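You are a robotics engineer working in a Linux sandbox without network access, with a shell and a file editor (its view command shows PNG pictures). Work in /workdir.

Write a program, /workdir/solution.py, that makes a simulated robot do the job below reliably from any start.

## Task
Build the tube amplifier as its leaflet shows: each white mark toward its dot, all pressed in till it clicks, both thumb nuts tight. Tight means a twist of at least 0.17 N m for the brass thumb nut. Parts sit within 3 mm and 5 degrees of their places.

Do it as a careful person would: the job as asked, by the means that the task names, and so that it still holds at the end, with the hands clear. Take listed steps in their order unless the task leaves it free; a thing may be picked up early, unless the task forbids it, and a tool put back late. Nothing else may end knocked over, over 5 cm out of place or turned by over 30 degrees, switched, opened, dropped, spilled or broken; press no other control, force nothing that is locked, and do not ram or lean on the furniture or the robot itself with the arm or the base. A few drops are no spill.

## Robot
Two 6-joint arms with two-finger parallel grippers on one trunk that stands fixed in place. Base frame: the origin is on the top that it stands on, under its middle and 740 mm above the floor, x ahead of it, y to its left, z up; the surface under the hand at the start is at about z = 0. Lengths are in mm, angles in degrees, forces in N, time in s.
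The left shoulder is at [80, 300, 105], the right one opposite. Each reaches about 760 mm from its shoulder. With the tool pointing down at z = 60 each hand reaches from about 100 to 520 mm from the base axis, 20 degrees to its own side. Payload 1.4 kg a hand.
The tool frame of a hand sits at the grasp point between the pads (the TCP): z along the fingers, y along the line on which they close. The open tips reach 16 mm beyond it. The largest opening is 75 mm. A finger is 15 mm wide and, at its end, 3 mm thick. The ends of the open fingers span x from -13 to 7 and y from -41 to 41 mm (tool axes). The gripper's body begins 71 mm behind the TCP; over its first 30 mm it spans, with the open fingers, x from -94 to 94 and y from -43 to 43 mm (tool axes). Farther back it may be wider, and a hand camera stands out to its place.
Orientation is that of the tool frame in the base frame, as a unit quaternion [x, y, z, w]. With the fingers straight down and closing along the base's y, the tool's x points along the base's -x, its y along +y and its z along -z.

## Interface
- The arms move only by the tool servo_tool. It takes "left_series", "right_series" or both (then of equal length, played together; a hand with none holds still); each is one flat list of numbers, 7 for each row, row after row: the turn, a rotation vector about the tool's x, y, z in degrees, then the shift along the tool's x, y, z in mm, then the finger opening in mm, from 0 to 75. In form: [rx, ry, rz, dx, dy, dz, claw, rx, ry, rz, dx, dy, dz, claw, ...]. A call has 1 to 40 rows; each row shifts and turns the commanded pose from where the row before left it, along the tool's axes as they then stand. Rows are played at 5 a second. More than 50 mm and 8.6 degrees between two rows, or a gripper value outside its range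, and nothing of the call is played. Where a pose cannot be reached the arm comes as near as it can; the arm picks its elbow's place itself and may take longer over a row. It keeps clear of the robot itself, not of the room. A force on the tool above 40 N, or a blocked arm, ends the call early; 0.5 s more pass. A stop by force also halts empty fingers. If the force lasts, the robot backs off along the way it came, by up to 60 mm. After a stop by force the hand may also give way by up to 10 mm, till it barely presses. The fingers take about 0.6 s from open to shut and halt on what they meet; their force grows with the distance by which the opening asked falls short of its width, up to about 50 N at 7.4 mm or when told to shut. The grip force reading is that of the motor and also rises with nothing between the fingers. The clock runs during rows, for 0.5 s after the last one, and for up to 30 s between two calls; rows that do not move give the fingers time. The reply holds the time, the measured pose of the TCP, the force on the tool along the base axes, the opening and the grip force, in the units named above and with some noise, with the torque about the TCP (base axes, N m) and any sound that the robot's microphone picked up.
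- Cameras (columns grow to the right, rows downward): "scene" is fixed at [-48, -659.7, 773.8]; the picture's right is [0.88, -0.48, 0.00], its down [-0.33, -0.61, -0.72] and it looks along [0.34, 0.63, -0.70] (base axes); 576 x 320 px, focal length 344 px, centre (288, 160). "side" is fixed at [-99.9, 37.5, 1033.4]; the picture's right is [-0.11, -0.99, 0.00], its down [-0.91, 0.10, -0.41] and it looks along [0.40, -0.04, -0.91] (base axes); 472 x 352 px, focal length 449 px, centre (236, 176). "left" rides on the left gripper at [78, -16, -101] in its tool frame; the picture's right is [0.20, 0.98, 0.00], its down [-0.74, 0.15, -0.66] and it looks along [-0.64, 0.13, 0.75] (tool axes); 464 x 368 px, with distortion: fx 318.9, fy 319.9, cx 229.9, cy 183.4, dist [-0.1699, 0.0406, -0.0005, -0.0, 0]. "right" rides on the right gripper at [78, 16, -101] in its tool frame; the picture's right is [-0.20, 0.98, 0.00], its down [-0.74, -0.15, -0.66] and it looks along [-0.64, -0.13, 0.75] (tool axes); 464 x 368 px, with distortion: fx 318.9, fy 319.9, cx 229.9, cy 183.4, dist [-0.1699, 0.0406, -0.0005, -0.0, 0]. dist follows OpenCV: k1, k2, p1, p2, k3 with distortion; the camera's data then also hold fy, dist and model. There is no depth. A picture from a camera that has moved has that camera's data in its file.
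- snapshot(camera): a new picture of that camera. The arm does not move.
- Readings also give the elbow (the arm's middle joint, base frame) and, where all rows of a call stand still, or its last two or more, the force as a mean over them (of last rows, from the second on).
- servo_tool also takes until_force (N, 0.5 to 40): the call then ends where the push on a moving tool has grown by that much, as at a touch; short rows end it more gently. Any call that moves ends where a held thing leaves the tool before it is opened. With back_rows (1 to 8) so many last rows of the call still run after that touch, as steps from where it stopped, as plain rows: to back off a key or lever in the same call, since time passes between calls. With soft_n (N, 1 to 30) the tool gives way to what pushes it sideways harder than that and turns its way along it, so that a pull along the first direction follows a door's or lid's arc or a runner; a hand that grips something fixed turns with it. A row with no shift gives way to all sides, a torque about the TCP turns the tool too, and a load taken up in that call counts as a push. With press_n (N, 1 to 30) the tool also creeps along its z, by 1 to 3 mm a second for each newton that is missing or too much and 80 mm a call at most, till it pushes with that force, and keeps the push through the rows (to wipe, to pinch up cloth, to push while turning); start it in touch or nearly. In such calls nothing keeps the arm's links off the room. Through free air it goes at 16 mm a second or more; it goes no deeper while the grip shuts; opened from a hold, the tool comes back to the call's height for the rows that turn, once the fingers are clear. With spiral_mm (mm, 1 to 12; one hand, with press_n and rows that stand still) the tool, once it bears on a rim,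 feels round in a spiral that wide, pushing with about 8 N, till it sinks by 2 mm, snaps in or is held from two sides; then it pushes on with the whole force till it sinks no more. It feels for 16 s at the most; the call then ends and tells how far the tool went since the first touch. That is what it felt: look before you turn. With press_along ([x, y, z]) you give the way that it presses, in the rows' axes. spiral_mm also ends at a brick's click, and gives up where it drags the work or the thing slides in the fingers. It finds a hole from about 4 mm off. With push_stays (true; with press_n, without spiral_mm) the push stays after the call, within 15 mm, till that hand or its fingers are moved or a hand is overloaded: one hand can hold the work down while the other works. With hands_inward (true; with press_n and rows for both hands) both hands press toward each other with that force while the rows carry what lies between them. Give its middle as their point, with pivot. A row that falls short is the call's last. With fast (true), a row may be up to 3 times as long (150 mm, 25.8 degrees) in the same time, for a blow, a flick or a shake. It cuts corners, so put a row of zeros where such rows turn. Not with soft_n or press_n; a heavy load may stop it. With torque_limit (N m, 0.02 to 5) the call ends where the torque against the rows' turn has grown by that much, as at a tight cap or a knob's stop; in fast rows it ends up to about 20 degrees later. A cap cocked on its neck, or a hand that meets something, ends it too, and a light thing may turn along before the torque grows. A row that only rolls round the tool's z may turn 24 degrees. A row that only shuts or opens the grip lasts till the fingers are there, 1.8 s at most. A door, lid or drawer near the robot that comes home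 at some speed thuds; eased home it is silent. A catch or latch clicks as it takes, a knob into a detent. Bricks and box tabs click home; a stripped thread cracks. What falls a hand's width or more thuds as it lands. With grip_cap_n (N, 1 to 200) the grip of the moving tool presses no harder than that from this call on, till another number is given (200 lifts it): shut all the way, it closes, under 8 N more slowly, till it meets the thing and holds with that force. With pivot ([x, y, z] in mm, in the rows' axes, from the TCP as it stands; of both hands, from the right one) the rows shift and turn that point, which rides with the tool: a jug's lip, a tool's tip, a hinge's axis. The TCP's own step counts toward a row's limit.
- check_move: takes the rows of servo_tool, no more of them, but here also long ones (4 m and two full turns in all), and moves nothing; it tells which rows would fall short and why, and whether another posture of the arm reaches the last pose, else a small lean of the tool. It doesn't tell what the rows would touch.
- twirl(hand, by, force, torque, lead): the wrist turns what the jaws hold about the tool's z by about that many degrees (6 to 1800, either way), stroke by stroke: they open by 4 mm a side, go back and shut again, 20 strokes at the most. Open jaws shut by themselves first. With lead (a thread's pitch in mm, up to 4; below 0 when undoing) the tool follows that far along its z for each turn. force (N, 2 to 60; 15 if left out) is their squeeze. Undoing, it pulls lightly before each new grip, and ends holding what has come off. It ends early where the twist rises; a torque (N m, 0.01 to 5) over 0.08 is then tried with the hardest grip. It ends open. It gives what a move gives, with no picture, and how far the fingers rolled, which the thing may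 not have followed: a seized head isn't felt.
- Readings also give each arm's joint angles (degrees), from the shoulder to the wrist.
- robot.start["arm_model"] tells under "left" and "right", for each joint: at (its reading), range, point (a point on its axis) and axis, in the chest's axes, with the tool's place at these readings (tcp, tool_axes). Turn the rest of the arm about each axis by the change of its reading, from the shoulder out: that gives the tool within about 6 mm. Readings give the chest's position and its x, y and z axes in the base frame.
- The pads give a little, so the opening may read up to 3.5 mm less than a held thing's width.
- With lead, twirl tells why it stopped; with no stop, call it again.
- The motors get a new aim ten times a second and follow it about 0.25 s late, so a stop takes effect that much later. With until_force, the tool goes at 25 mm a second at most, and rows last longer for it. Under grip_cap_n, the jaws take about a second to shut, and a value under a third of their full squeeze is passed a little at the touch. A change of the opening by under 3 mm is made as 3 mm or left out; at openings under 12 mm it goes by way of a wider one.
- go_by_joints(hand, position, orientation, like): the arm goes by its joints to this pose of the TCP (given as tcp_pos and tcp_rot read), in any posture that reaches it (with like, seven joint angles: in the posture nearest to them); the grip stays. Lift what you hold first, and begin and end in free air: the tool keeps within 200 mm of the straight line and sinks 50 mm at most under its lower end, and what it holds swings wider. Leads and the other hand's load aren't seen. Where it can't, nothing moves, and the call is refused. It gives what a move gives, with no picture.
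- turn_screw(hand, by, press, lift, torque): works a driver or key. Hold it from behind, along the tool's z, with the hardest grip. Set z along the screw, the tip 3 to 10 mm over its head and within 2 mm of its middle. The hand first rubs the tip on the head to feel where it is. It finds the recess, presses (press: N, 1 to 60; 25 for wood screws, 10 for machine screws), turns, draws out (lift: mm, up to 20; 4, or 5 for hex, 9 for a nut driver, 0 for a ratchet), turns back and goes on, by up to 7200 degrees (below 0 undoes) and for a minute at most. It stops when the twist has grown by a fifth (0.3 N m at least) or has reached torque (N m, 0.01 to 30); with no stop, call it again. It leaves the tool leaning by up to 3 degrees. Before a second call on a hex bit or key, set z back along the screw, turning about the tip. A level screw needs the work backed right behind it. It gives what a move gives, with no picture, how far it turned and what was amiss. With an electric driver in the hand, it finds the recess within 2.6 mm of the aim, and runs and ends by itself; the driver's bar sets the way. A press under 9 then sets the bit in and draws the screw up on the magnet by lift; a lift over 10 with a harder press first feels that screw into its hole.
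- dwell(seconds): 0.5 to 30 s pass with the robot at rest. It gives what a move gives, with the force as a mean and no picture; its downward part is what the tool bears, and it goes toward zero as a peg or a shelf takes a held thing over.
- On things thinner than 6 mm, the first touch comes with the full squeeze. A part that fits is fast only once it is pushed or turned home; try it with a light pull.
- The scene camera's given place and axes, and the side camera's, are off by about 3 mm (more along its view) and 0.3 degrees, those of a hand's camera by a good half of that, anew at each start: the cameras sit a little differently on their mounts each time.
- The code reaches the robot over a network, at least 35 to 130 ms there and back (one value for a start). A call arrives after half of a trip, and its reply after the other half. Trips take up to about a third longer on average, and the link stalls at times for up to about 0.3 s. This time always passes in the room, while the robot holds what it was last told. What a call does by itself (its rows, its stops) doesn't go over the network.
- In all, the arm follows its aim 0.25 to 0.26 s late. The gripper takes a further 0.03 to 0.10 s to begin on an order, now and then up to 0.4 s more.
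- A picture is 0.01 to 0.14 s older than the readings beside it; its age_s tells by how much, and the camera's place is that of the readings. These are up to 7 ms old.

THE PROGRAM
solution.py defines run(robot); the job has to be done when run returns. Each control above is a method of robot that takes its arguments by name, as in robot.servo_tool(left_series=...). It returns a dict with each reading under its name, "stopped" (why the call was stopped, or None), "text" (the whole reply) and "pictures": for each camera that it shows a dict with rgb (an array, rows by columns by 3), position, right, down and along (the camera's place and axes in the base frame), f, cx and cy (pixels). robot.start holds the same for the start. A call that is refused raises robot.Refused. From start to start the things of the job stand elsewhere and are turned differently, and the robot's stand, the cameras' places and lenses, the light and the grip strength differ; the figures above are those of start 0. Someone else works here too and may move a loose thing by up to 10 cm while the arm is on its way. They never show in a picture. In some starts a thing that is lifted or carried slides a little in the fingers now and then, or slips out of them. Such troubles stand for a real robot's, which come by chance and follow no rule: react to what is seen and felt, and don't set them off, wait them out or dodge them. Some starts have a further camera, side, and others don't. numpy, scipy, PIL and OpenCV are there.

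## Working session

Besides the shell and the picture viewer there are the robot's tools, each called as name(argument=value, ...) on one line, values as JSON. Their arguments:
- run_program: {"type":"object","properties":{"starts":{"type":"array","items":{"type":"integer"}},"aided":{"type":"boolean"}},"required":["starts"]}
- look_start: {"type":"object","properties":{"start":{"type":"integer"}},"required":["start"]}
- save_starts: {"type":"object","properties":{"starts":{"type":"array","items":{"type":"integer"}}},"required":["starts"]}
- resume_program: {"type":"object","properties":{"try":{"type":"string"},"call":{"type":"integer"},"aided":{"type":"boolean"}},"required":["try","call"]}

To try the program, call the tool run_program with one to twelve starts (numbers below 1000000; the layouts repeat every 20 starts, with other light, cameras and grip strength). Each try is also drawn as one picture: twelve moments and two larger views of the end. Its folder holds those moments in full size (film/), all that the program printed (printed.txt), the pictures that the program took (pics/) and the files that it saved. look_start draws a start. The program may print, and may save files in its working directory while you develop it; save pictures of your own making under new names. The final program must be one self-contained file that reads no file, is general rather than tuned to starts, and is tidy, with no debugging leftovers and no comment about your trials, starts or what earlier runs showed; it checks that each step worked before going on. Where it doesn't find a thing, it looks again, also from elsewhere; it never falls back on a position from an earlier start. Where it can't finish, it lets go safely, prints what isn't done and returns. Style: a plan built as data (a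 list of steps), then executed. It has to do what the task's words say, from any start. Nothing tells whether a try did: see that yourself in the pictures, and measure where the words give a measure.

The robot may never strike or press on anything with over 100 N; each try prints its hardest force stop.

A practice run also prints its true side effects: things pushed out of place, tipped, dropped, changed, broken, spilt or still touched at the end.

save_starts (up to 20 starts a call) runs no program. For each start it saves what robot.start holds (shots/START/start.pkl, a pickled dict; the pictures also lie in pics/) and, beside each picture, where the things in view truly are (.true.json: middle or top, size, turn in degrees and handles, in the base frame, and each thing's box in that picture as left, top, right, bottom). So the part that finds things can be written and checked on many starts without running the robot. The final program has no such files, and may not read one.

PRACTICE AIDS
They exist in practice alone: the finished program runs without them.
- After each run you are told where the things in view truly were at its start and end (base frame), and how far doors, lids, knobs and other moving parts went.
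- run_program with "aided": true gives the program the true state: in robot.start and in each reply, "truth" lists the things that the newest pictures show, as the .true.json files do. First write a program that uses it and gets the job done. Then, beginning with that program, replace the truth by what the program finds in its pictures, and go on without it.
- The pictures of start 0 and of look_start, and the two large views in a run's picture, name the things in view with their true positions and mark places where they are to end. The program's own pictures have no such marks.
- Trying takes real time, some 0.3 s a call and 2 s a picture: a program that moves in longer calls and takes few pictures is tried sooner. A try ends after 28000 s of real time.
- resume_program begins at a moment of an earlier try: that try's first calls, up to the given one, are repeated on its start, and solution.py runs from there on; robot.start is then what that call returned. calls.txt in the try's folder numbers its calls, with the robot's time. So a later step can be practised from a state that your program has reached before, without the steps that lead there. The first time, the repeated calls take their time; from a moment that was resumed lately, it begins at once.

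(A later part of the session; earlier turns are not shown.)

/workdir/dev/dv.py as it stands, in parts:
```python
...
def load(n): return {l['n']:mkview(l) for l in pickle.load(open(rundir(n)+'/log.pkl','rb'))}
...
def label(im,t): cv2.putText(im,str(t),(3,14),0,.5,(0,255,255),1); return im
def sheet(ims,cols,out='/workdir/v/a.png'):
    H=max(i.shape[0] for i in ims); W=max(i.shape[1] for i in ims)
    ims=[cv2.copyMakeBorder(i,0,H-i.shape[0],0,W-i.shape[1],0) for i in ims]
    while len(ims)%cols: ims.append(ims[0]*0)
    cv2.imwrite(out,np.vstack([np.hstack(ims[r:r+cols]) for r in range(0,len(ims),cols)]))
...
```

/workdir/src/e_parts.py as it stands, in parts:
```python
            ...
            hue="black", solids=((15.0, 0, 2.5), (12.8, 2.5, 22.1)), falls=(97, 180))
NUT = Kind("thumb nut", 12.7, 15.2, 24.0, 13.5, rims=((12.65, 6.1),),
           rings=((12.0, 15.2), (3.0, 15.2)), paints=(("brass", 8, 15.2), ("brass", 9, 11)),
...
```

```bash
cd /workdir; for s in 5004 5005 5006 5007; do echo "== $s"; grep -h "NOTE dr\|TROUBLE\|RESULT\|NOTE fallen\|CRASH" runs/051_start$s/out.txt | awk '{k=$0; sub(/^\[[0-9]+\] /,"",k); if(k!=p) print; p=k}' | sed 's/\.0,/,/g; s/\.0\]/]/g; s/thumb nut//' | cut -c1-175 | head -42; done
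```

```text
== 5004
[112] RESULT held 112 1.0
[114] NOTE dropped [ 192.5 -254.4   48.2] 17
[126] NOTE fallen  3 [([193, -257, 17], 143, 0, 0.86), ([195, -258, 11], -153, 1, 1.27), ([193, -257, 17], 135, 180, 0.0), ([200, -261, 6], 146, 24, 0.85)]
[135] RESULT held 135 1.0
[137] NOTE dropped [ 247.  -256.7   69.5] 23
[149] NOTE fallen  3 [([248, -255, 17], 164, 0, 0.89), ([251, -255, 11], -126, 2, 1.4), ([248, -255, 17], 158, 180, 0.0), ([257, -256, 1], 172, 26, 0.92)]
[158] RESULT held 158 0.97
[160] NOTE dropped [ 241.1 -246.6   50.7] 17
[172] NOTE fallen  3 [([234, -264, 15], -121, 88, 0.31), ([232, -263, 16], -122, 89, 1.12), ([232, -264, 10], 63, 89, 0.01), ([232, -263, 16], -122, 89, 1.12)]
[178] NOTE fallen  3 [([232, -263, 16], -122, 89, 1.12), ([232, -263, 15], -122, 88, 1.11), ([233, -264, 6], 64, 84, 0.18), ([232, -263, 16], -122, 88, 1.12)]
[203] NOTE fallen  3 [([232, -263, 16], -122, 88, 1.12), ([232, -263, 17], -122, 89, 1.2), ([230, -266, 12], 61, 93, -0.06), ([232, -263, 17], -122, 89, 1.22)]
[231] RESULT held 231 1.0
[233] NOTE dropped [ 228.9 -338.1  110.1] 25
[245] NOTE fallen  3 [([212, -339, 19], 180, 91, 0.56), ([213, -340, 19], 179, 90, 1.37), ([208, -340, 17], -2, 91, 0.67), ([213, -340, 19], 179, 90, 1.34)]
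[251] NOTE fallen  3 [([213, -340, 19], 179, 90, 1.37), ([213, -340, 18], 179, 90, 1.4), ([211, -340, 16], -3, 98, -0.18), ([213, -340, 19], 179, 90, 1.38)]
[255] TROUBLE fetch 4 the  is not where it was
[269] NOTE fallen  3 [([213, -340, 19], 179, 90, 0.54), ([213, -340, 18], 179, 90, 1.36), ([213, -340, 19], -1, 90, 0.0), ([213, -340, 19], 179, 90, 1.36)]
[275] NOTE fallen  3 [([213, -340, 18], 179, 90, 1.36), ([213, -340, 19], 179, 90, 1.43), ([211, -340, 20], 1, 115, -0.18), ([213, -340, 19], 179, 91, 1.41)]
[301] NOTE fallen  3 [([208, -420, 22], -60, 90, 1.36), ([206, -421, 18], -64, 86, 0.06), ([208, -420, 22], 120, 90, 0.0), ([209, -422, 18], -150, 89, 1.18)]
[329] RESULT held 329 0.93
[331] NOTE dropped [ 203.5 -423.2   39.6] 15
[343] NOTE fallen  3 [([201, -425, 18], 153, 0, 0.93), ([204, -425, 12], 157, 3, 1.36), ([201, -425, 18], 156, 180, 0.0), ([208, -427, 7], 152, 21, 1.11)]
[355] RESULT held 355 0.93
[357] NOTE dropped [ 213.  -401.2   72.3] 1
[369] NOTE fallen  3 [([213, -402, 18], -167, 0, 0.89), ([215, -402, 10], 152, 5, 1.23), ([213, -402, 18], -163, 180, 0.0), ([219, -401, 6], -171, 20, 1.09)]
[380] RESULT held 380 1.0
== 5005
[137] RESULT held 137 1.0
[139] NOTE dropped [217.9 -17.3  77.1] 16
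[151] NOTE fallen  3 [([219, -18, 17], 168, 0, 1.0), ([222, -17, 12], 64, 2, 1.27), ([221, -20, 20], 152, 178, 0.0), ([218, -16, 23], -44, 142, 0.44)]
[162] RESULT held 162 1.0
[164] NOTE dropped [223.1  -0.3  81.4] 17
[176] NOTE fallen  3 [([221, 0, 18], -164, 0, 0.91), ([224, 0, 12], 18, 3, 1.33), ([221, 0, 18], -146, 180, 0.0), ([229, -3, 12], 142, 74, 0.18)]
[186] RESULT held 186 0.97
[187] NOTE dropped [306.4  62.6 205.8] 22
[244] NOTE fallen  3 [([339, -541, 12], 130, 175, -0.27), ([339, -541, 12], 130, 175, 0.0), ([339, -541, 12], -50, 5, 0.0), ([340, -518, 7], -85, 78, 0.28)]
[292] NOTE fallen  3 [([340, -546, 12], -67, 50, -0.31), ([342, -543, 9], -95, 65, 0.0), ([340, -546, 12], 113, 130, 0.0), ([349, -543, 12], 40, 98, 0.0)]
[341] NOTE fallen  3 [([321, 83, 83], -38, 0, 0.21), ([321, 83, 83], -38, 0, 0.0), ([321, 83, 83], 160, 180, 0.0), ([360, 68, 67], -20, 177, 1.66)]
[347] NOTE fallen  3 [([360, 68, 67], -20, 177, 1.66), ([360, 69, 67], -3, 177, 1.66), ([365, 70, 60], 18, 17, 0.02), ([360, 69, 67], 3, 177, 1.67)]
[347] TROUBLE fetch 3 there is no way to hold the fallen 
[355] NOTE fallen  3 [([360, 69, 67], 3, 177, 1.66), ([361, 69, 67], 2, 177, 1.5), ([360, 69, 62], -139, 3, 1.27), ([361, 69, 67], 2, 177, 1.47)]
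[355] TROUBLE fetch 3 there is no way to hold the fallen 
[363] NOTE fallen  3 [([361, 69, 67], 2, 177, 1.66), ([360, 69, 67], 0, 177, 1.65), ([365, 71, 60], 9, 18, 0.06), ([360, 69, 67], -1, 177, 1.31)]
[363] TROUBLE fetch 3 there is no way to hold the fallen 
[371] NOTE fallen  3 [([360, 69, 67], 0, 177, 1.66), ([361, 68, 66], 0, 177, 1.56), ([362, 69, 60], -170, 4, 1.11), ([361, 68, 67], -1, 177, 1.53)]
[371] TROUBLE fetch 3 there is no way to hold the fallen 
[379] NOTE fallen  3 [([361, 68, 66], 0, 177, 1.66), ([360, 69, 68], -8, 177, 1.68), ([359, 69, 64], 167, 5, 1.07), ([359, 69, 68], -4, 177, 1.74)]
[379] TROUBLE fetch 3 there is no way to hold the fallen 
[387] NOTE fallen  3 [([359, 69, 68], -4, 177, 1.66), ([361, 69, 67], -3, 177, 1.68), ([361, 70, 60], -165, 4, 0.76), ([360, 69, 67], -3, 177, 1.4)]
[387] TROUBLE fetch 3 there is no way to hold the fallen 
[389] RESULT failed 3
[421] RESULT held 421 0.97
[423] NOTE dropped [259.8   9.8 156.2] 18
[435] NOTE fallen  3 [([196, 48, 18], -119, 0, 0.79), ([197, 48, 13], 100, 3, 1.38), ([196, 48, 18], -114, 180, 0.0), ([197, 47, 17], 145, 28, 0.4)]
[446] RESULT held 446 1.0
[446] NOTE drop the left hand finds no free way
[468] RESULT held 468 1.0
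== 5006
[113] RESULT held 113 1.0
[115] NOTE dropped [ 295.9 -165.   194.2] 3
[127] NOTE fallen  3 [([292, -215, 16], -121, 0, 0.31), ([298, -214, 5], -163, 5, 0.81), ([297, -215, 12], 8, 175, 0.74), ([297, -214, 12], 9, 175, 0.78)]
[137] RESULT held 137 1.0
[139] NOTE dropped [ 248.4 -198.2  126.4] 7
[153] NOTE fallen  3 [([395, -155, 80], -100, 91, -0.25), ([395, -155, 80], -100, 91, 0.0), ([395, -155, 80], 80, 89, 0.0), ([409, -134, 79], -63, 90, 0.0)]
[159] NOTE fallen  3 [([423, -177, 78], 77, 90, -0.31), ([423, -177, 78], 77, 90, 0.0), ([423, -177, 78], -103, 90, 0.0), ([397, -157, 81], -101, 90, 0.02)]
[167] NOTE fallen  3 [([414, -297, 39], 126, 63, -0.23), ([414, -297, 39], 126, 63, 0.0), ([414, -297, 39], -54, 117, 0.0), ([433, -293, 36], -1, 53, 0.15)]
[173] NOTE fallen  3 [([395, -155, 80], -100, 91, -0.25), ([395, -155, 80], -100, 91, 0.0), ([395, -155, 80], 80, 89, 0.0), ([411, -173, 76], 17, 38, 0.0)]
[179] NOTE fallen  3 [([423, -177, 78], 77, 90, -0.31), ([423, -177, 78], 77, 90, 0.0), ([423, -177, 78], -103, 90, 0.0), ([407, -157, 78], -47, 48, 0.0)]
[223] NOTE fallen  3 [([306, -501, 11], 69, 129, 0.21), ([306, -501, 11], 69, 129, 0.0), ([306, -501, 11], -111, 51, 0.0), ([311, -526, 13], 94, 95, 0.0)]
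[223] NOTE fallen  0 [([112, -221, 16], 165, 0, 0.26), ([112, -221, 16], 165, 0, 0.0), ([112, -221, 16], 84, 180, 0.0)]
[229] NOTE fallen  3 [([383, -537, 11], -162, 85, -0.28), ([383, -537, 11], -162, 85, 0.0), ([383, -537, 11], 18, 95, 0.0), ([356, -509, 10], -78, 95, 0.0)]
[277] NOTE fallen  3 [([343, -542, 13], -96, 64, -0.18), ([343, -542, 13], -96, 64, 0.0), ([343, -542, 13], 84, 116, 0.0), ([326, -532, 11], 96, 118, 0.0)]
[321] NOTE fallen  3 [([306, -501, 10], 74, 127, 0.06), ([306, -501, 10], 74, 127, 0.0), ([306, -501, 10], -106, 53, 0.0), ([308, -508, 9], 83, 47, 0.0)]
[327] NOTE fallen  3 [([263, -481, 17], 135, 0, 0.26), ([263, -481, 17], 135, 0, 0.0), ([263, -481, 17], 124, 180, 0.0), ([287, -497, 11], 85, 112, 0.0)]
[327] TROUBLE fetch 2 a  is not to be found
[415] NOTE fallen  3 [([310, -500, 15], -84, 45, 0.05), ([310, -500, 13], -87, 68, 0.02), ([310, -500, 15], 96, 135, 0.0), ([326, -505, 3], 88, 109, 0.12)]
[415] NOTE fallen  0 [([113, -221, 16], 96, 0, 0.31), ([113, -221, 16], 96, 0, 0.0), ([113, -221, 16], 78, 180, 0.0)]
[421] NOTE fallen  3 [([325, -471, 34], -66, 0, 0.29), ([325, -471, 34], -66, 0, 0.0), ([325, -471, 34], 106, 180, 0.0), ([303, -498, 14], -105, 63, 0.0)]
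[427] NOTE fallen  3 [([323, -522, 16], -23, 0, 0.22), ([323, -522, 16], -23, 0, 0.0), ([323, -522, 16], 109, 180, 0.0), ([305, -520, 15], 119, 83, 0.0)]
[472] NOTE fallen  3 [([415, 173, 35], -91, 90, -0.23), ([415, 173, 35], -91, 90, 0.0), ([415, 173, 35], 89, 90, 0.0), ([412, 181, 36], 90, 123, 0.0)]
[472] TROUBLE fetch 2 a  is not to be found
[511] NOTE fallen  0 [([111, -222, 17], 112, 0, 0.27), ([111, -222, 17], 112, 0, 0.0), ([111, -222, 17], 83, 180, 0.0)]
[517] NOTE fallen  3 [([248, -560, 11], -35, 50, -0.3), ([248, -560, 11], -35, 50, 0.0), ([248, -560, 11], 145, 130, 0.0), ([254, -556, 10], 135, 110, 0.25)]
[603] NOTE fallen  3 [([381, -550, 13], 18, 87, -0.32), ([381, -550, 13], 18, 87, 0.0), ([381, -550, 13], -162, 93, 0.0), ([406, -565, 15], -124, 88, 0.0)]
[609] NOTE fallen  3 [([344, -546, 11], -173, 171, -0.33), ([344, -546, 11], -173, 171, 0.0), ([344, -546, 11], 7, 9, 0.0), ([329, -525, 14], -85, 85, 0.0)]
[609] TROUBLE fetch 2 a  is not to be found
[660] NOTE fallen  3 [([433, 227, 36], -1, 51, -0.16), ([438, 228, 37], -1, 61, -0.06), ([433, 227, 36], 179, 129, 0.0), ([435, 232, 36], -1, 55, 0.1)]
[703] NOTE fallen  3 [([312, -502, 12], -88, 45, 0.45), ([309, -502, 10], -84, 66, 0.25), ([312, -502, 12], 92, 135, 0.0), ([324, -503, 6], -92, 67, 0.14)]
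[703] NOTE fallen  0 [([113, -222, 16], 103, 0, 0.26), ([113, -222, 16], 103, 0, 0.0), ([113, -222, 16], 78, 180, 0.0)]
[709] NOTE fallen  3 [([338, -526, 7], -13, 0, 0.21), ([338, -526, 7], -13, 0, 0.0), ([338, -526, 7], 111, 180, 0.0), ([343, -515, 11], -99, 92, 0.0)]
[753] NOTE fallen  3 [([339, -547, 10], -98, 57, 0.02), ([339, -547, 10], -98, 57, 0.0), ([339, -547, 10], 82, 123, 0.0), ([336, -531, 14], -130, 85, 0.0)]
[760] NOTE fallen  3 [([435, 295, 36], -109, 91, -0.27), ([435, 295, 36], -109, 91, 0.0), ([435, 295, 36], 71, 89, 0.0)]
[760] TROUBLE fetch 2 a  is not to be found
[805] NOTE fallen  3 [([307, -496, 7], -109, 52, 0.16), ([307, -496, 7], -109, 52, 0.0), ([307, -496, 7], 71, 128, 0.0), ([304, -512, 15], -61, 99, 0.03)]
[805] NOTE fallen  0 [([112, -222, 16], 139, 0, 0.22), ([112, -222, 16], 139, 0, 0.0), ([112, -222, 16], 83, 180, 0.0)]
[847] NOTE fallen  0 [([109, -222, 16], -102, 0, 0.22), ([109, -222, 16], -102, 0, 0.0), ([109, -222, 16], 84, 180, 0.0)]
[891] NOTE fallen  3 [([352, -564, 10], -106, 52, -0.03), ([352, -564, 10], -106, 52, 0.0), ([352, -564, 10], 74, 128, 0.0), ([323, -557, 11], 170, 92, 0.0)]
[897] NOTE fallen  3 [([311, -503, 11], -86, 55, -0.11), ([309, -502, 8], -84, 68, -0.1), ([311, -503, 11], 94, 125, 0.0), ([328, -530, 3], -67, 60, 0.15)]
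[897] TROUBLE fetch 2 a  is not to be found
[941] NOTE fallen  0 [([108, -222, 16], -63, 0, 0.24), ([108, -222, 16], -63, 0, 0.0), ([108, -222, 16], 82, 180, 0.0)]
== 5007
[135] RESULT held 135 0.97
[137] NOTE dropped [289.5  54.1 169.3] 9
[194] NOTE fallen  3 [([337, -527, 4], -67, 52, -0.31), ([337, -527, 4], -67, 52, 0.0), ([333, -526, 4], 126, 136, -0.16), ([340, -515, 11], -93, 75, 0.19)]
[284] NOTE fallen  3 [([354, -557, 11], -91, 48, 0.06), ([354, -557, 11], -91, 48, 0.0), ([354, -557, 11], 89, 132, 0.0), ([363, -569, 9], 21, 55, 0.0)]
[284] TROUBLE fetch 1 a  is not to be found
[334] NOTE fallen  3 [([344, -507, 8], 84, 104, -0.13), ([344, -506, 4], 82, 109, -0.28), ([344, -507, 8], -96, 76, 0.0), ([333, -531, 6], -41, 172, 0.0)]
[378] NOTE fallen  3 [([317, -532, 14], -98, 49, -0.14), ([318, -529, 12], -86, 67, -0.12), ([317, -532, 14], 82, 131, 0.0), ([310, -546, 16], 79, 98, 0.0)]
[426] NOTE fallen  3 [([317, -503, 11], -87, 51, -0.13), ([310, -501, 9], -84, 66, 0.24), ([317, -503, 11], 93, 129, 0.0), ([320, -529, 13], -85, 59, 0.08)]
[426] TROUBLE fetch 1 a  is not to be found
[518] NOTE fallen  3 [([369, -550, 11], 72, 111, 0.08), ([369, -550, 11], 72, 111, 0.0), ([369, -550, 11], -108, 69, 0.0), ([360, -527, 13], 88, 89, 0.0)]
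[566] NOTE fallen  3 [([337, -538, 17], -27, 0, 0.44), ([337, -538, 17], -27, 0, 0.0), ([337, -538, 17], 122, 180, 0.0), ([341, -526, 14], -126, 85, 0.0)]
[566] TROUBLE fetch 1 a  is not to be found
[617] NOTE fallen  3 [([289, -24, 81], 57, 0, 0.21), ([289, -24, 81], 57, 0, 0.0), ([289, -24, 81], -118, 180, 0.0)]
[660] NOTE fallen  3 [([334, -513, 16], -52, 0, 0.34), ([334, -513, 16], -52, 0, 0.0), ([334, -513, 16], 106, 180, 0.0), ([333, -528, 16], 84, 94, 0.04)]
[667] NOTE fallen  3 [([321, 46, 81], 45, 0, 0.26), ([321, 46, 81], 45, 0, 0.0), ([321, 46, 81], -149, 180, 0.0), ([342, 60, 66], -16, 177, 1.74)]
[673] NOTE fallen  3 [([342, 60, 66], -16, 177, 1.74), ([342, 60, 66], -11, 177, 1.65), ([345, 56, 67], -153, 6, -0.16), ([342, 60, 66], -13, 177, 1.64)]
[673] TROUBLE fetch 1 there is no way to hold the fallen 
[681] NOTE fallen  3 [([342, 60, 66], -11, 177, 1.74), ([342, 60, 66], -3, 177, 1.74), ([344, 60, 65], 54, 7, 0.0), ([342, 60, 66], -1, 177, 1.82)]
[681] TROUBLE fetch 1 there is no way to hold the fallen 
[689] NOTE fallen  3 [([342, 60, 66], -1, 177, 1.74), ([343, 60, 66], -7, 177, 1.72), ([343, 59, 63], 33, 20, 0.13), ([343, 60, 66], -13, 177, 1.73)]
[689] TROUBLE fetch 1 there is no way to hold the fallen 
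[691] RESULT failed 1
[721] RESULT held 721 1.0
[723] NOTE dropped [198.7 -24.5  52.5] 21
[735] NOTE fallen  3 [([198, -25, 18], 167, 0, 0.89), ([201, -25, 12], 38, 1, 1.35), ([197, -25, 26], 13, 150, -0.09), ([207, -25, 4], 168, 21, 0.95)]
[747] RESULT held 747 0.96
[749] NOTE dropped [208.3 -19.4  45.5] 3
[761] NOTE fallen  3 [([207, -19, 18], 167, 0, 0.91), ([209, -19, 11], 44, 2, 1.29), ([207, -19, 18], -144, 180, 0.0), ([218, -22, -1], 172, 28, 0.77)]
[771] RESULT held 771 1.0
[772] NOTE dropped [279.   48.5 158.9] 8
[784] NOTE fallen  3 [([319, 68, 66], 12, 177, 0.69), ([320, 68, 67], -2, 177, 1.6), ([320, 68, 61], 163, 4, 1.17), ([320, 68, 67], -5, 177, 1.61)]
[790] NOTE fallen  3 [([320, 68, 67], -5, 177, 1.61), ([319, 68, 67], -22, 177, 1.12), ([323, 69, 61], 37, 18, 0.05), ([319, 68, 67], -7, 177, 1.42)]
[790] TROUBLE fetch 5 there is no way to hold the fallen 
[798] NOTE fallen  3 [([319, 68, 67], -7, 177, 1.61), ([319, 68, 67], -12, 177, 1.39), ([323, 67, 65], 90, 6, 0.0), ([319, 68, 67], -16, 177, 1.41)]
[798] TROUBLE fetch 5 there is no way to hold the fallen 
[806] NOTE fallen  3 [([319, 68, 67], -16, 177, 1.61), ([320, 68, 66], -6, 177, 1.77), ([321, 68, 67], -169, 6, 0.03), ([319, 68, 67], -5, 177, 1.78)]
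[806] TROUBLE fetch 5 there is no way to hold the fallen 
[814] NOTE fallen  3 [([319, 68, 67], -5, 177, 1.61), ([319, 68, 67], -4, 177, 1.42), ([322, 67, 67], 149, 19, 0.03), ([319, 68, 67], -3, 177, 1.44)]
[814] TROUBLE fetch 5 there is no way to hold the fallen 
[822] NOTE fallen  3 [([319, 68, 67], -3, 177, 1.61), ([319, 68, 67], -11, 177, 1.13), ([321, 68, 68], 150, 13, 0.0), ([319, 68, 67], -1, 177, 1.14)]
[822] TROUBLE fetch 5 there is no way to hold the fallen 
[830] NOTE fallen  3 [([319, 68, 67], -1, 177, 1.61), ([319, 68, 67], -7, 177, 1.5), ([320, 67, 69], 125, 4, -0.01), ([319, 68, 67], -9, 177, 1.5)]
```

```bash
cd /workdir; for s in 5108 5209 5210; do echo "== $s"; grep -h "NOTE dr\|TROUBLE\|RESULT\|NOTE fallen\|CRASH\|yaw .* lean" runs/051_start$s/out.txt | awk '{k=$0; sub(/^\[[0-9]+\] /,"",k); if(k!=p) print; p=k}' | sed 's/\.0,/,/g; s/\.0\]/]/g' | sed -E 's/(NOTE fallen [a-z ]+[0-9] \[[^)]*\), [^)]*\), [^)]*\)).*/\1/' | cut -c1-150 | head -44; done
```

```text
== 5108
[57] knob right 29.4 yaw -30 -10 lean 26 [ 266.2 -408.6    9.1]
[67] RESULT held 67 0.9
[69] NOTE dropped [ 229.  -391.1   60.9] 25
[81] NOTE fallen knob 3 [([216, -390, 20], 173, 0, 0.63), ([215, -389, 21], 92, 2, 1.19), ([215, -390, 13], 120, 173, 0.22)
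[81] knob right 31.1 yaw 11 10 lean 26 [ 215.6 -390.1    8.8]
[91] RESULT held 91 0.9
[93] NOTE dropped [ 252.3 -263.6  134. ] 20
[105] NOTE fallen knob 3 [([228, -349, 18], 164, 93, 0.35), ([228, -346, 18], 163, 96, 0.67), ([228, -347, 17], -19, 77, -0.16)
[111] NOTE fallen knob 3 [([229, -346, 18], 163, 96, 0.69), ([229, -347, 18], 163, 95, 0.53), ([228, -349, 20], -15, 72, 0.19)
[111] knob right 12.8 yaw 163 -60 lean 63 [ 237.8 -350.9   24.4]
[113] TROUBLE fetch 2 the knob is not where it was
[127] NOTE fallen knob 3 [([228, -348, 18], 164, 103, 0.15), ([228, -347, 16], 162, 102, 0.29), ([227, -348, 22], -16, 74, 0.04)
[133] NOTE fallen knob 3 [([228, -348, 18], 163, 95, 0.55), ([227, -348, 19], 163, 95, 0.91), ([227, -349, 21], -16, 72, 0.13)
[133] knob right 14.5 yaw 163 -60 lean 87 [ 237.8 -351.2   24.4]
[160] NOTE fallen knob 3 [([237, -391, 23], -60, 97, 0.55), ([236, -388, 18], -66, 101, -0.12), ([237, -391, 23], 120, 83, 0.0)
[160] TROUBLE fetch 2 the fallen knob is not where it was
[172] NOTE fallen knob 3 [([251, -384, 12], 19, 103, -0.3), ([251, -384, 12], 19, 103, 0.0), ([251, -384, 12], -161, 77, 0.0)
[178] NOTE fallen knob 3 [([237, -388, 12], -153, 100, 0.62), ([238, -387, 11], -154, 98, 0.66), ([237, -386, 14], 25, 76, 0.19)
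[178] shield right 2.2 yaw -10 60 lean 10 [ 265.7 -333.3    8.8]
[180] TROUBLE fetch 2 the shield is not where it was
[194] NOTE fallen shield 3 [([262, -349, 23], -92, 89, 0.5), ([262, -348, 21], -91, 92, 0.48), ([262, -349, 21], 89, 86, 0.44)
[202] NOTE fallen shield 3 [([262, -350, 23], -93, 88, 0.74), ([262, -348, 20], -91, 92, 0.63), ([261, -348, 22], 89, 86, 0.51)
[208] NOTE fallen knob 3 [([238, -387, 11], -154, 98, 0.62), ([237, -387, 12], -153, 98, 0.8), ([237, -389, 13], 26, 79, 0.08)
[208] TROUBLE fetch 2 there is no way to hold the fallen knob
[216] NOTE fallen knob 3 [([237, -387, 12], -153, 98, 0.62), ([239, -389, 12], -155, 95, 0.41), ([238, -390, 16], 33, 69, 0.06)
[216] TROUBLE fetch 2 the fallen knob is not where it was
[232] NOTE fallen knob 3 [([235, -390, 20], -149, 102, 0.1), ([236, -388, 14], -153, 99, 0.62), ([237, -388, 16], 26, 78, 0.37)
[238] NOTE fallen knob 3 [([236, -387, 18], -153, 94, 0.86), ([237, -388, 15], -154, 94, 0.55), ([237, -388, 15], 25, 76, 0.39)
[238] TROUBLE fetch 2 there is no way to hold the fallen knob
[240] RESULT failed 2
[288] NOTE fallen shield 3 [([264, -353, 19], -93, 88, 1.2), ([262, -348, 21], -91, 93, 0.35), ([264, -349, 18], 88, 89, 0.4)
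[288] TROUBLE fetch 3 there is no way to hold the knob
[300] RESULT failed 3
[348] NOTE fallen shield 3 [([263, -350, 23], -93, 89, 0.91), ([262, -349, 22], -91, 92, 0.44), ([262, -348, 21], 89, 86, 0.4)
[348] TROUBLE fetch 4 there is no way to hold the knob
[360] RESULT failed 4
[408] NOTE fallen shield 3 [([264, -351, 21], -95, 87, 0.46), ([262, -349, 22], -91, 92, 0.45), ([263, -349, 22], 89, 86, 0.4)
[408] TROUBLE fetch 5 there is no way to hold the knob
[420] RESULT failed 5
[468] NOTE fallen shield 3 [([264, -348, 20], 88, 86, 0.34), ([262, -348, 21], 89, 86, 0.35), ([262, -349, 21], -91, 92, 0.4)
[475] NOTE fallen shield 3 [([458, 167, 22], -96, 89, 0.05), ([458, 167, 22], -96, 89, 0.0), ([458, 167, 22], 84, 91, 0.0)
[481] NOTE fallen shield 3 [([507, 161, 12], 85, 90, -0.05), ([507, 161, 12], 85, 90, 0.0), ([507, 161, 12], -95, 90, 0.0)
[526] NOTE fallen shield 3 [([264, -352, 19], -92, 89, 0.99), ([263, -348, 20], -91, 92, 0.48), ([264, -348, 20], 88, 86, 0.51)
[526] TROUBLE fetch 6 there is no way to hold the knob
== 5209
[57] transformer right 9.2 yaw 23 2 lean 10 [ 417.5 -315.3   26.3]
[69] RESULT held 69 0.97
[71] NOTE dropped [ 413.9 -270.6  159. ] 4
[83] NOTE fallen transformer 3 [([430, -298, 48], -149, 89, 0.48), ([431, -299, 47], -148, 90, 1.38), ([431, -299, 47], 32, 90, 1.09)
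[89] NOTE fallen transformer 3 [([431, -299, 47], -148, 90, 1.4), ([431, -299, 47], -148, 90, 1.42), ([431, -299, 47], 32, 90, 1.08)
[89] power tube right 23.7 yaw 56 62 lean 6 [ 416.7 -240.1   25.5]
[91] TROUBLE fetch 1 the power tube is not where it was
[105] NOTE fallen power tube 3 [([356, -216, 46], 153, 88, 0.13), ([357, -214, 45], 152, 89, 0.75), ([356, -216, 46], -27, 92, 0.0)
[111] NOTE fallen transformer 3 [([431, -299, 48], -148, 90, 1.4), ([431, -299, 47], -148, 90, 1.4), ([431, -299, 47], 32, 90, 1.07)
[111] transformer right 14.5 yaw 32 60 lean -76 [ 456.  -283.3   48.4]
[147] NOTE fallen transformer 3 [([207, -348, 32], -120, 90, 1.4), ([206, -348, 32], -120, 90, 1.4), ([206, -348, 32], 60, 90, 1.0)
[147] transformer right 12.8 yaw -120 -90 lean 52 [ 220.6 -322.9   31.9]
[174] transformer right 2.7 yaw 0 2 lean 10 [ 207.2 -405.5   23.3]
[183] RESULT held 183 0.95
[185] NOTE dropped [ 265.3 -314.6  119. ] 6
[191] transformer right 57.2 yaw 1 -89 lean 38 [ 308.7 -311.1   25.1]
[193] TROUBLE fetch 2 the transformer is not where it was
[207] NOTE fallen transformer 3 [([311, -311, 56], 3, 108, 1.02), ([311, -311, 55], 3, 107, 1.91), ([311, -311, 55], -177, 73, 1.49)
[213] NOTE fallen transformer 3 [([311, -311, 55], 3, 107, 1.94), ([311, -311, 55], 3, 108, 1.98), ([311, -311, 55], -177, 72, 1.54)
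[213] rectifier tube right 55.7 yaw 89 62 lean 6 [ 341.7 -242.9   25.7]
[245] NOTE fallen transformer 3 [([311, -311, 55], 3, 107, 1.94), ([311, -311, 55], 3, 107, 1.98), ([311, -311, 55], -177, 73, 1.52)
[245] transformer right 11.3 yaw 3 -120 lean 97 [ 283.4 -312.4   63.5]
[278] NOTE fallen transformer 3 [([208, -378, 32], -120, 90, 1.94), ([208, -379, 33], -120, 91, 1.58), ([208, -379, 33], 60, 89, 1.19)
[278] transformer right 12.3 yaw -120 -90 lean 52 [ 222.8 -353.6   31.9]
[308] transformer right 46.5 yaw -90 2 lean 10 [ 208.6 -407.4   22.7]
[332] transformer right 3.3 yaw 2 2 lean 10 [ 417.5 -315.3   26.3]
[343] RESULT held 343 0.99
[345] NOTE dropped [ 406.5 -315.4   76.5] 9
[359] NOTE fallen transformer 3 [([479, -260, 23], -173, 35, 0.17), ([479, -260, 23], -173, 35, 0.0), ([479, -260, 23], 7, 145, 0.0)
[365] NOTE fallen transformer 3 [([522, -329, 23], 165, 74, 0.15), ([521, -332, 27], 161, 84, -0.0), ([520, -331, 28], -19, 95, -0.14)
[371] NOTE fallen transformer 3 [([521, -330, 27], 170, 169, 0.63), ([522, -329, 26], -161, 178, 0.82), ([522, -329, 26], 21, 2, 0.58)
[371] TROUBLE fetch 3 there is no way to hold the fallen transformer
[379] NOTE fallen transformer 3 [([522, -329, 26], -161, 178, 0.63), ([522, -328, 26], -136, 178, 0.0), ([523, -329, 25], -6, 7, 0.37)
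[379] TROUBLE fetch 3 there is no way to hold the fallen transformer
[387] NOTE fallen transformer 3 [([518, -328, 29], -9, 173, 0.63), ([519, -328, 28], -9, 173, 0.59), ([519, -328, 29], 147, 3, 0.69)
[387] TROUBLE fetch 3 the fallen transformer is not where it was
[401] NOTE fallen transformer 3 [([526, -330, 21], 167, 88, 0.03), ([523, -330, 24], 161, 88, 0.16), ([524, -331, 22], -18, 96, -0.07)
[407] NOTE fallen transformer 3 [([517, -329, 29], -41, 176, 0.52), ([523, -329, 24], -50, 176, 0.0), ([523, -329, 25], 128, 3, 0.0)
[407] TROUBLE fetch 3 the fallen transformer is not where it was
[421] NOTE fallen transformer 3 [([526, -330, 22], 167, 87, 0.03), ([523, -331, 25], 161, 92, 0.1), ([524, -331, 24], -19, 94, -0.05)
[429] NOTE fallen transformer 3 [([514, -328, 32], 160, 74, 0.12), ([513, -329, 35], 168, 71, 0.07), ([512, -329, 34], -23, 110, -0.19)
[437] NOTE fallen transformer 3 [([527, -330, 20], 167, 83, 0.16), ([521, -330, 26], 162, 82, 0.09), ([522, -329, 25], -20, 98, 0.13)
[481] NOTE fallen transformer 3 [([520, -328, 26], 168, 81, 0.18), ([520, -329, 28], 163, 84, 0.12), ([520, -329, 28], -17, 97, 0.02)
[481] transformer right 62.1 yaw -9 -94 lean 26 [ 468.7 -301.9   26.8]
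== 5210
[57] transformer left 3.0 yaw 20 3 lean 10 [387.4 366.4  24.2]
[68] RESULT held 68 0.98
[70] NOTE dropped [355.8 357.7  65.8] 10
[84] NOTE fallen transformer 3 [([403, 378, 47], 23, 92, 0.64), ([403, 379, 46], 23, 91, 1.71), ([403, 379, 46], -156, 89, 1.3)
[90] NOTE fallen transformer 3 [([403, 379, 46], 24, 91, 1.74), ([403, 379, 46], 23, 91, 1.61), ([403, 379, 46], -157, 89, 1.18)
[90] transformer left 32.0 yaw 23 -120 lean 112 [376.1 367.6  48.4]
[123] NOTE fallen transformer 3 [([180, 217, 32], -120, 90, 1.74), ([179, 219, 32], -119, 90, 1.5), ([179, 219, 32], 61, 90, 1.08)
[123] transformer left 36.5 yaw -119 -90 lean 56 [193.9 244.2  31.9]
[153] transformer left 43.2 yaw 0 93 lean 14 [179.7 188.6  22.4]
[189] transformer left 4.4 yaw 3 3 lean 10 [387.4 366.4  24.2]
[201] RESULT held 201 0.93
[203] NOTE dropped [346.8 302.2 117.5] 4
[215] NOTE fallen transformer 3 [([275, 291, 50], -155, 89, 0.1), ([276, 292, 49], -155, 91, 1.11), ([276, 292, 49], 25, 89, 0.85)
[221] NOTE fallen transformer 3 [([276, 292, 49], -155, 91, 1.13), ([276, 292, 49], -155, 91, 1.02), ([276, 292, 49], 25, 90, 0.71)
[221] transformer left 52.5 yaw 25 -90 lean -45 [302.5 304.   49.6]
[223] TROUBLE fetch 2 a knob is not where it was
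[235] NOTE fallen knob 3 [([230, 358, 21], -147, 0, 0.72), ([231, 358, 19], 16, 2, 0.91), ([228, 355, 23], 69, 177, 0.15)
[241] NOTE fallen transformer 3 [([281, 296, 49], -154, 91, 1.13), ([276, 292, 49], -155, 91, 0.96), ([276, 292, 49], 25, 89, 0.67)
[241] transformer left 61.1 yaw 24 -90 lean -46 [304.1 304.4  48.3]
[243] TROUBLE fetch 2 a knob is not where it was
[255] NOTE fallen knob 3 [([231, 358, 21], -158, 0, 0.84), ([231, 358, 19], 46, 1, 0.86), ([234, 357, 11], -29, 165, 0.45)
[261] NOTE fallen transformer 3 [([286, 296, 47], -157, 92, 1.13), ([287, 296, 48], -156, 96, 0.0), ([286, 296, 47], 23, 88, 0.0)
[261] knob left 40.3 yaw -92 -67 lean 14 [230.5 358.3   9.7]
[263] TROUBLE fetch 2 a shield is not where it was
[277] NOTE fallen transformer 3 [([277, 292, 48], -156, 94, 1.13), ([276, 292, 49], -155, 90, 1.24), ([276, 292, 49], 25, 90, 1.11)
[277] transformer left 56.1 yaw 25 -90 lean -44 [302.6 303.9  49.3]
[362] TROUBLE fetch 2 the transformer can't be set down
[389] NOTE fallen transformer 3 [([282, 296, 49], -153, 90, 1.13), ([282, 296, 49], -153, 90, 0.0), ([282, 296, 49], 27, 90, 0.0)
[389] knob left 28.8 yaw -91 -67 lean 10 [230.9 357.3   8.9]
[418] NOTE fallen transformer 3 [([276, 291, 33], -154, 106, 1.13), ([273, 292, 34], -155, 107, 1.22), ([273, 292, 34], 25, 73, 0.31)
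[418] transformer left 22.3 yaw 25 -90 lean -89 [298.5 304.   42.1]
[422] TROUBLE fetch 2 the transformer is not where it was
[436] NOTE fallen transformer 3 [([275, 290, 33], -155, 110, 0.3), ([273, 292, 35], -155, 109, 0.93), ([273, 292, 36], 25, 70, 0.53)
[442] NOTE fallen transformer 3 [([274, 292, 34], -155, 108, 0.95), ([273, 292, 34], -155, 108, 0.85), ([273, 292, 35], 25, 72, -0.02)
[442] transformer left 26.0 yaw 25 -90 lean -84 [297.5 305.7  44.9]
[524] TROUBLE fetch 2 the transformer can't be set down
[526] RESULT failed 2
[620] TROUBLE fetch 3 the transformer can't be set down
[620] CRASH Traceback (most recent call last):
    say('TROUBLE', step.name, trouble); on_trouble(builder)
```

```bash
cd /workdir; d=runs/051_start5210; awk -F'[][]' '$2>=277 && $2<=312' $d/out.txt | cut -c1-170 | head -40; echo ...; awk -F'[][]' '$2>=442 && $2<=466' $d/out.txt | cut -c1-170 | head -24; tail -12 $d/out.txt | cut -c1-150; ./p <<'E'
V=load((51,5210)); ns=[n for n in V if 278<n<300 or 443<n<462]; print(ns)
sheet([label(big(V[n],1),n) for n in ns][:8],4)
E
```

```text
[277] NOTE fallen transformer 3 [([277.0, 292.0, 48.0], -156, 94, 1.13), ([276.0, 292.0, 49.0], -155, 90, 1.24), ([276.0, 292.0, 49.0], 25, 90, 1.11), ([276.0, 292.0, 49.
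[277] transformer left 56.1 yaw 25 -90 lean -44 [302.6 303.9  49.3]
[279]   seen 279 0.75
[281]   seen 281 0.75
[283]   at [ 5.2  5.6  0.  -0.   0.   2.1] [ 0.4 -0.3 -0.1  0.  -0.1 -0.1]
[286]   SLID [ 4.1  0.3  0.3 -0.4  6.6  0.4]
[286]   SLID [-1.5 -0.  -1.9 -0.1 -2.7  0.2]
[286]   held 286 1.0 [0. 0. 0. 0. 0. 0.]
[287] == state picked
[288] NOTE astray left [ -3.1 -16.5  21.5  -5.3  -0.4  -0.8] [ 0.4 -1.  -3.2]
[290]   held 290 1.0 [ 0.5 -0.  -0.4 -0.1  0.1  0. ]
[295]   down 18.0 [ 5.7  1.8 20.3  0.6 -0.5  1.1] [ 3.2  3.6 -0.4]
[296]   down 15.5 [ 5.3  1.5 20.   0.5 -0.6  1. ] [4.  6.1 2.1]
[302]   down 17.8 [ 4.1  1.7 20.   0.6 -0.2  0.5] [ 2.3  1.6 -3. ]
[303]   down 15.3 [ 4.   1.3 19.8  0.6 -0.2  0.5] [3.3 5.4 0.1]
[308]   down 17.7 [ 7.   1.9 20.2  0.6 -1.1  1.3] [ 4.4  2.  -0.2]
[309]   down 15.2 [ 6.7  1.9 20.   0.5 -1.1  1.5] [3.9 3.  0.3]
...
[442] NOTE fallen transformer 3 [([274.0, 292.0, 34.0], -155, 108, 0.95), ([273.0, 292.0, 34.0], -155, 108, 0.85), ([273.0, 292.0, 35.0], 25, 72, -0.02), ([272.0, 294.0, 
[442] transformer left 26.0 yaw 25 -90 lean -84 [297.5 305.7  44.9]
[444]   seen 444 0.6
[446]   seen 446 0.49
[450]   at [ 4.3 -1.5 -0.  -0.   0.  -0.4] [ 1.2  0.5  0.9  0.1 -0.2 -0.1]
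[453]   SLID [  5.9   0.7 -14.2   0.2  -5.6  -0.2]
[453]   SLID [ 0.2 -0.2  0.4  0.8  2.5 -0.1]
[453]   held 453 0.65 [0. 0. 0. 0. 0. 0.]
[453] == state picked
[455]   held 455 0.86 [ 0.6  0.3 -0.7  0.6 -0.  -0.2]
[460]   down 23.0 [-0.2 -0.6 25.1 -0.5  0.  -0.2] [-1.7 -1.8  6.2]
[461]   down 20.5 [-0.1 -0.2 24.8 -0.3  0.  -0.2] [-2.  -1.7  8.4]
[466]   down 22.5 [ 0.1 -1.1 25.2 -0.2  0.3  0.2] [1.2 0.4 4.1]
  File "solution.py", line 2834, in _state
    arms={h: dict(aim=a.aim, claw=a.claw, lens=a.lens, hold=a.hold, more=dict(taken=a.taken, middle=a.middle, misplaced=a.misplaced), part=ix(a.part),
                                                                                                                                           ~~^^^^^^^^
  File "solution.py", line 2832, in <lambda>
    ix = lambda p: p and b.parts.index(p)
                         ~~~~~~~~~~~~~^^^
ValueError: Part(kind=Kind(name='transformer', radius=29.0, height=58.7, width=45.8, grip=37.0, stands=25.5, spigot=13.5, sunk=0.0, square=True, lengt
       [  0.1,  -0.9,  -0.4, 304.2],
       [ -0.9,   0. ,  -0.3,  44.9],
       [  0. ,   0. ,   0. ,   1. ]]), merit=np.float64(0.9544615487378054), turned=False, fitted=False) is not in list

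[620] real 2640 cpu 454
[279, 281, 286, 290, 444, 446, 453, 455]
```

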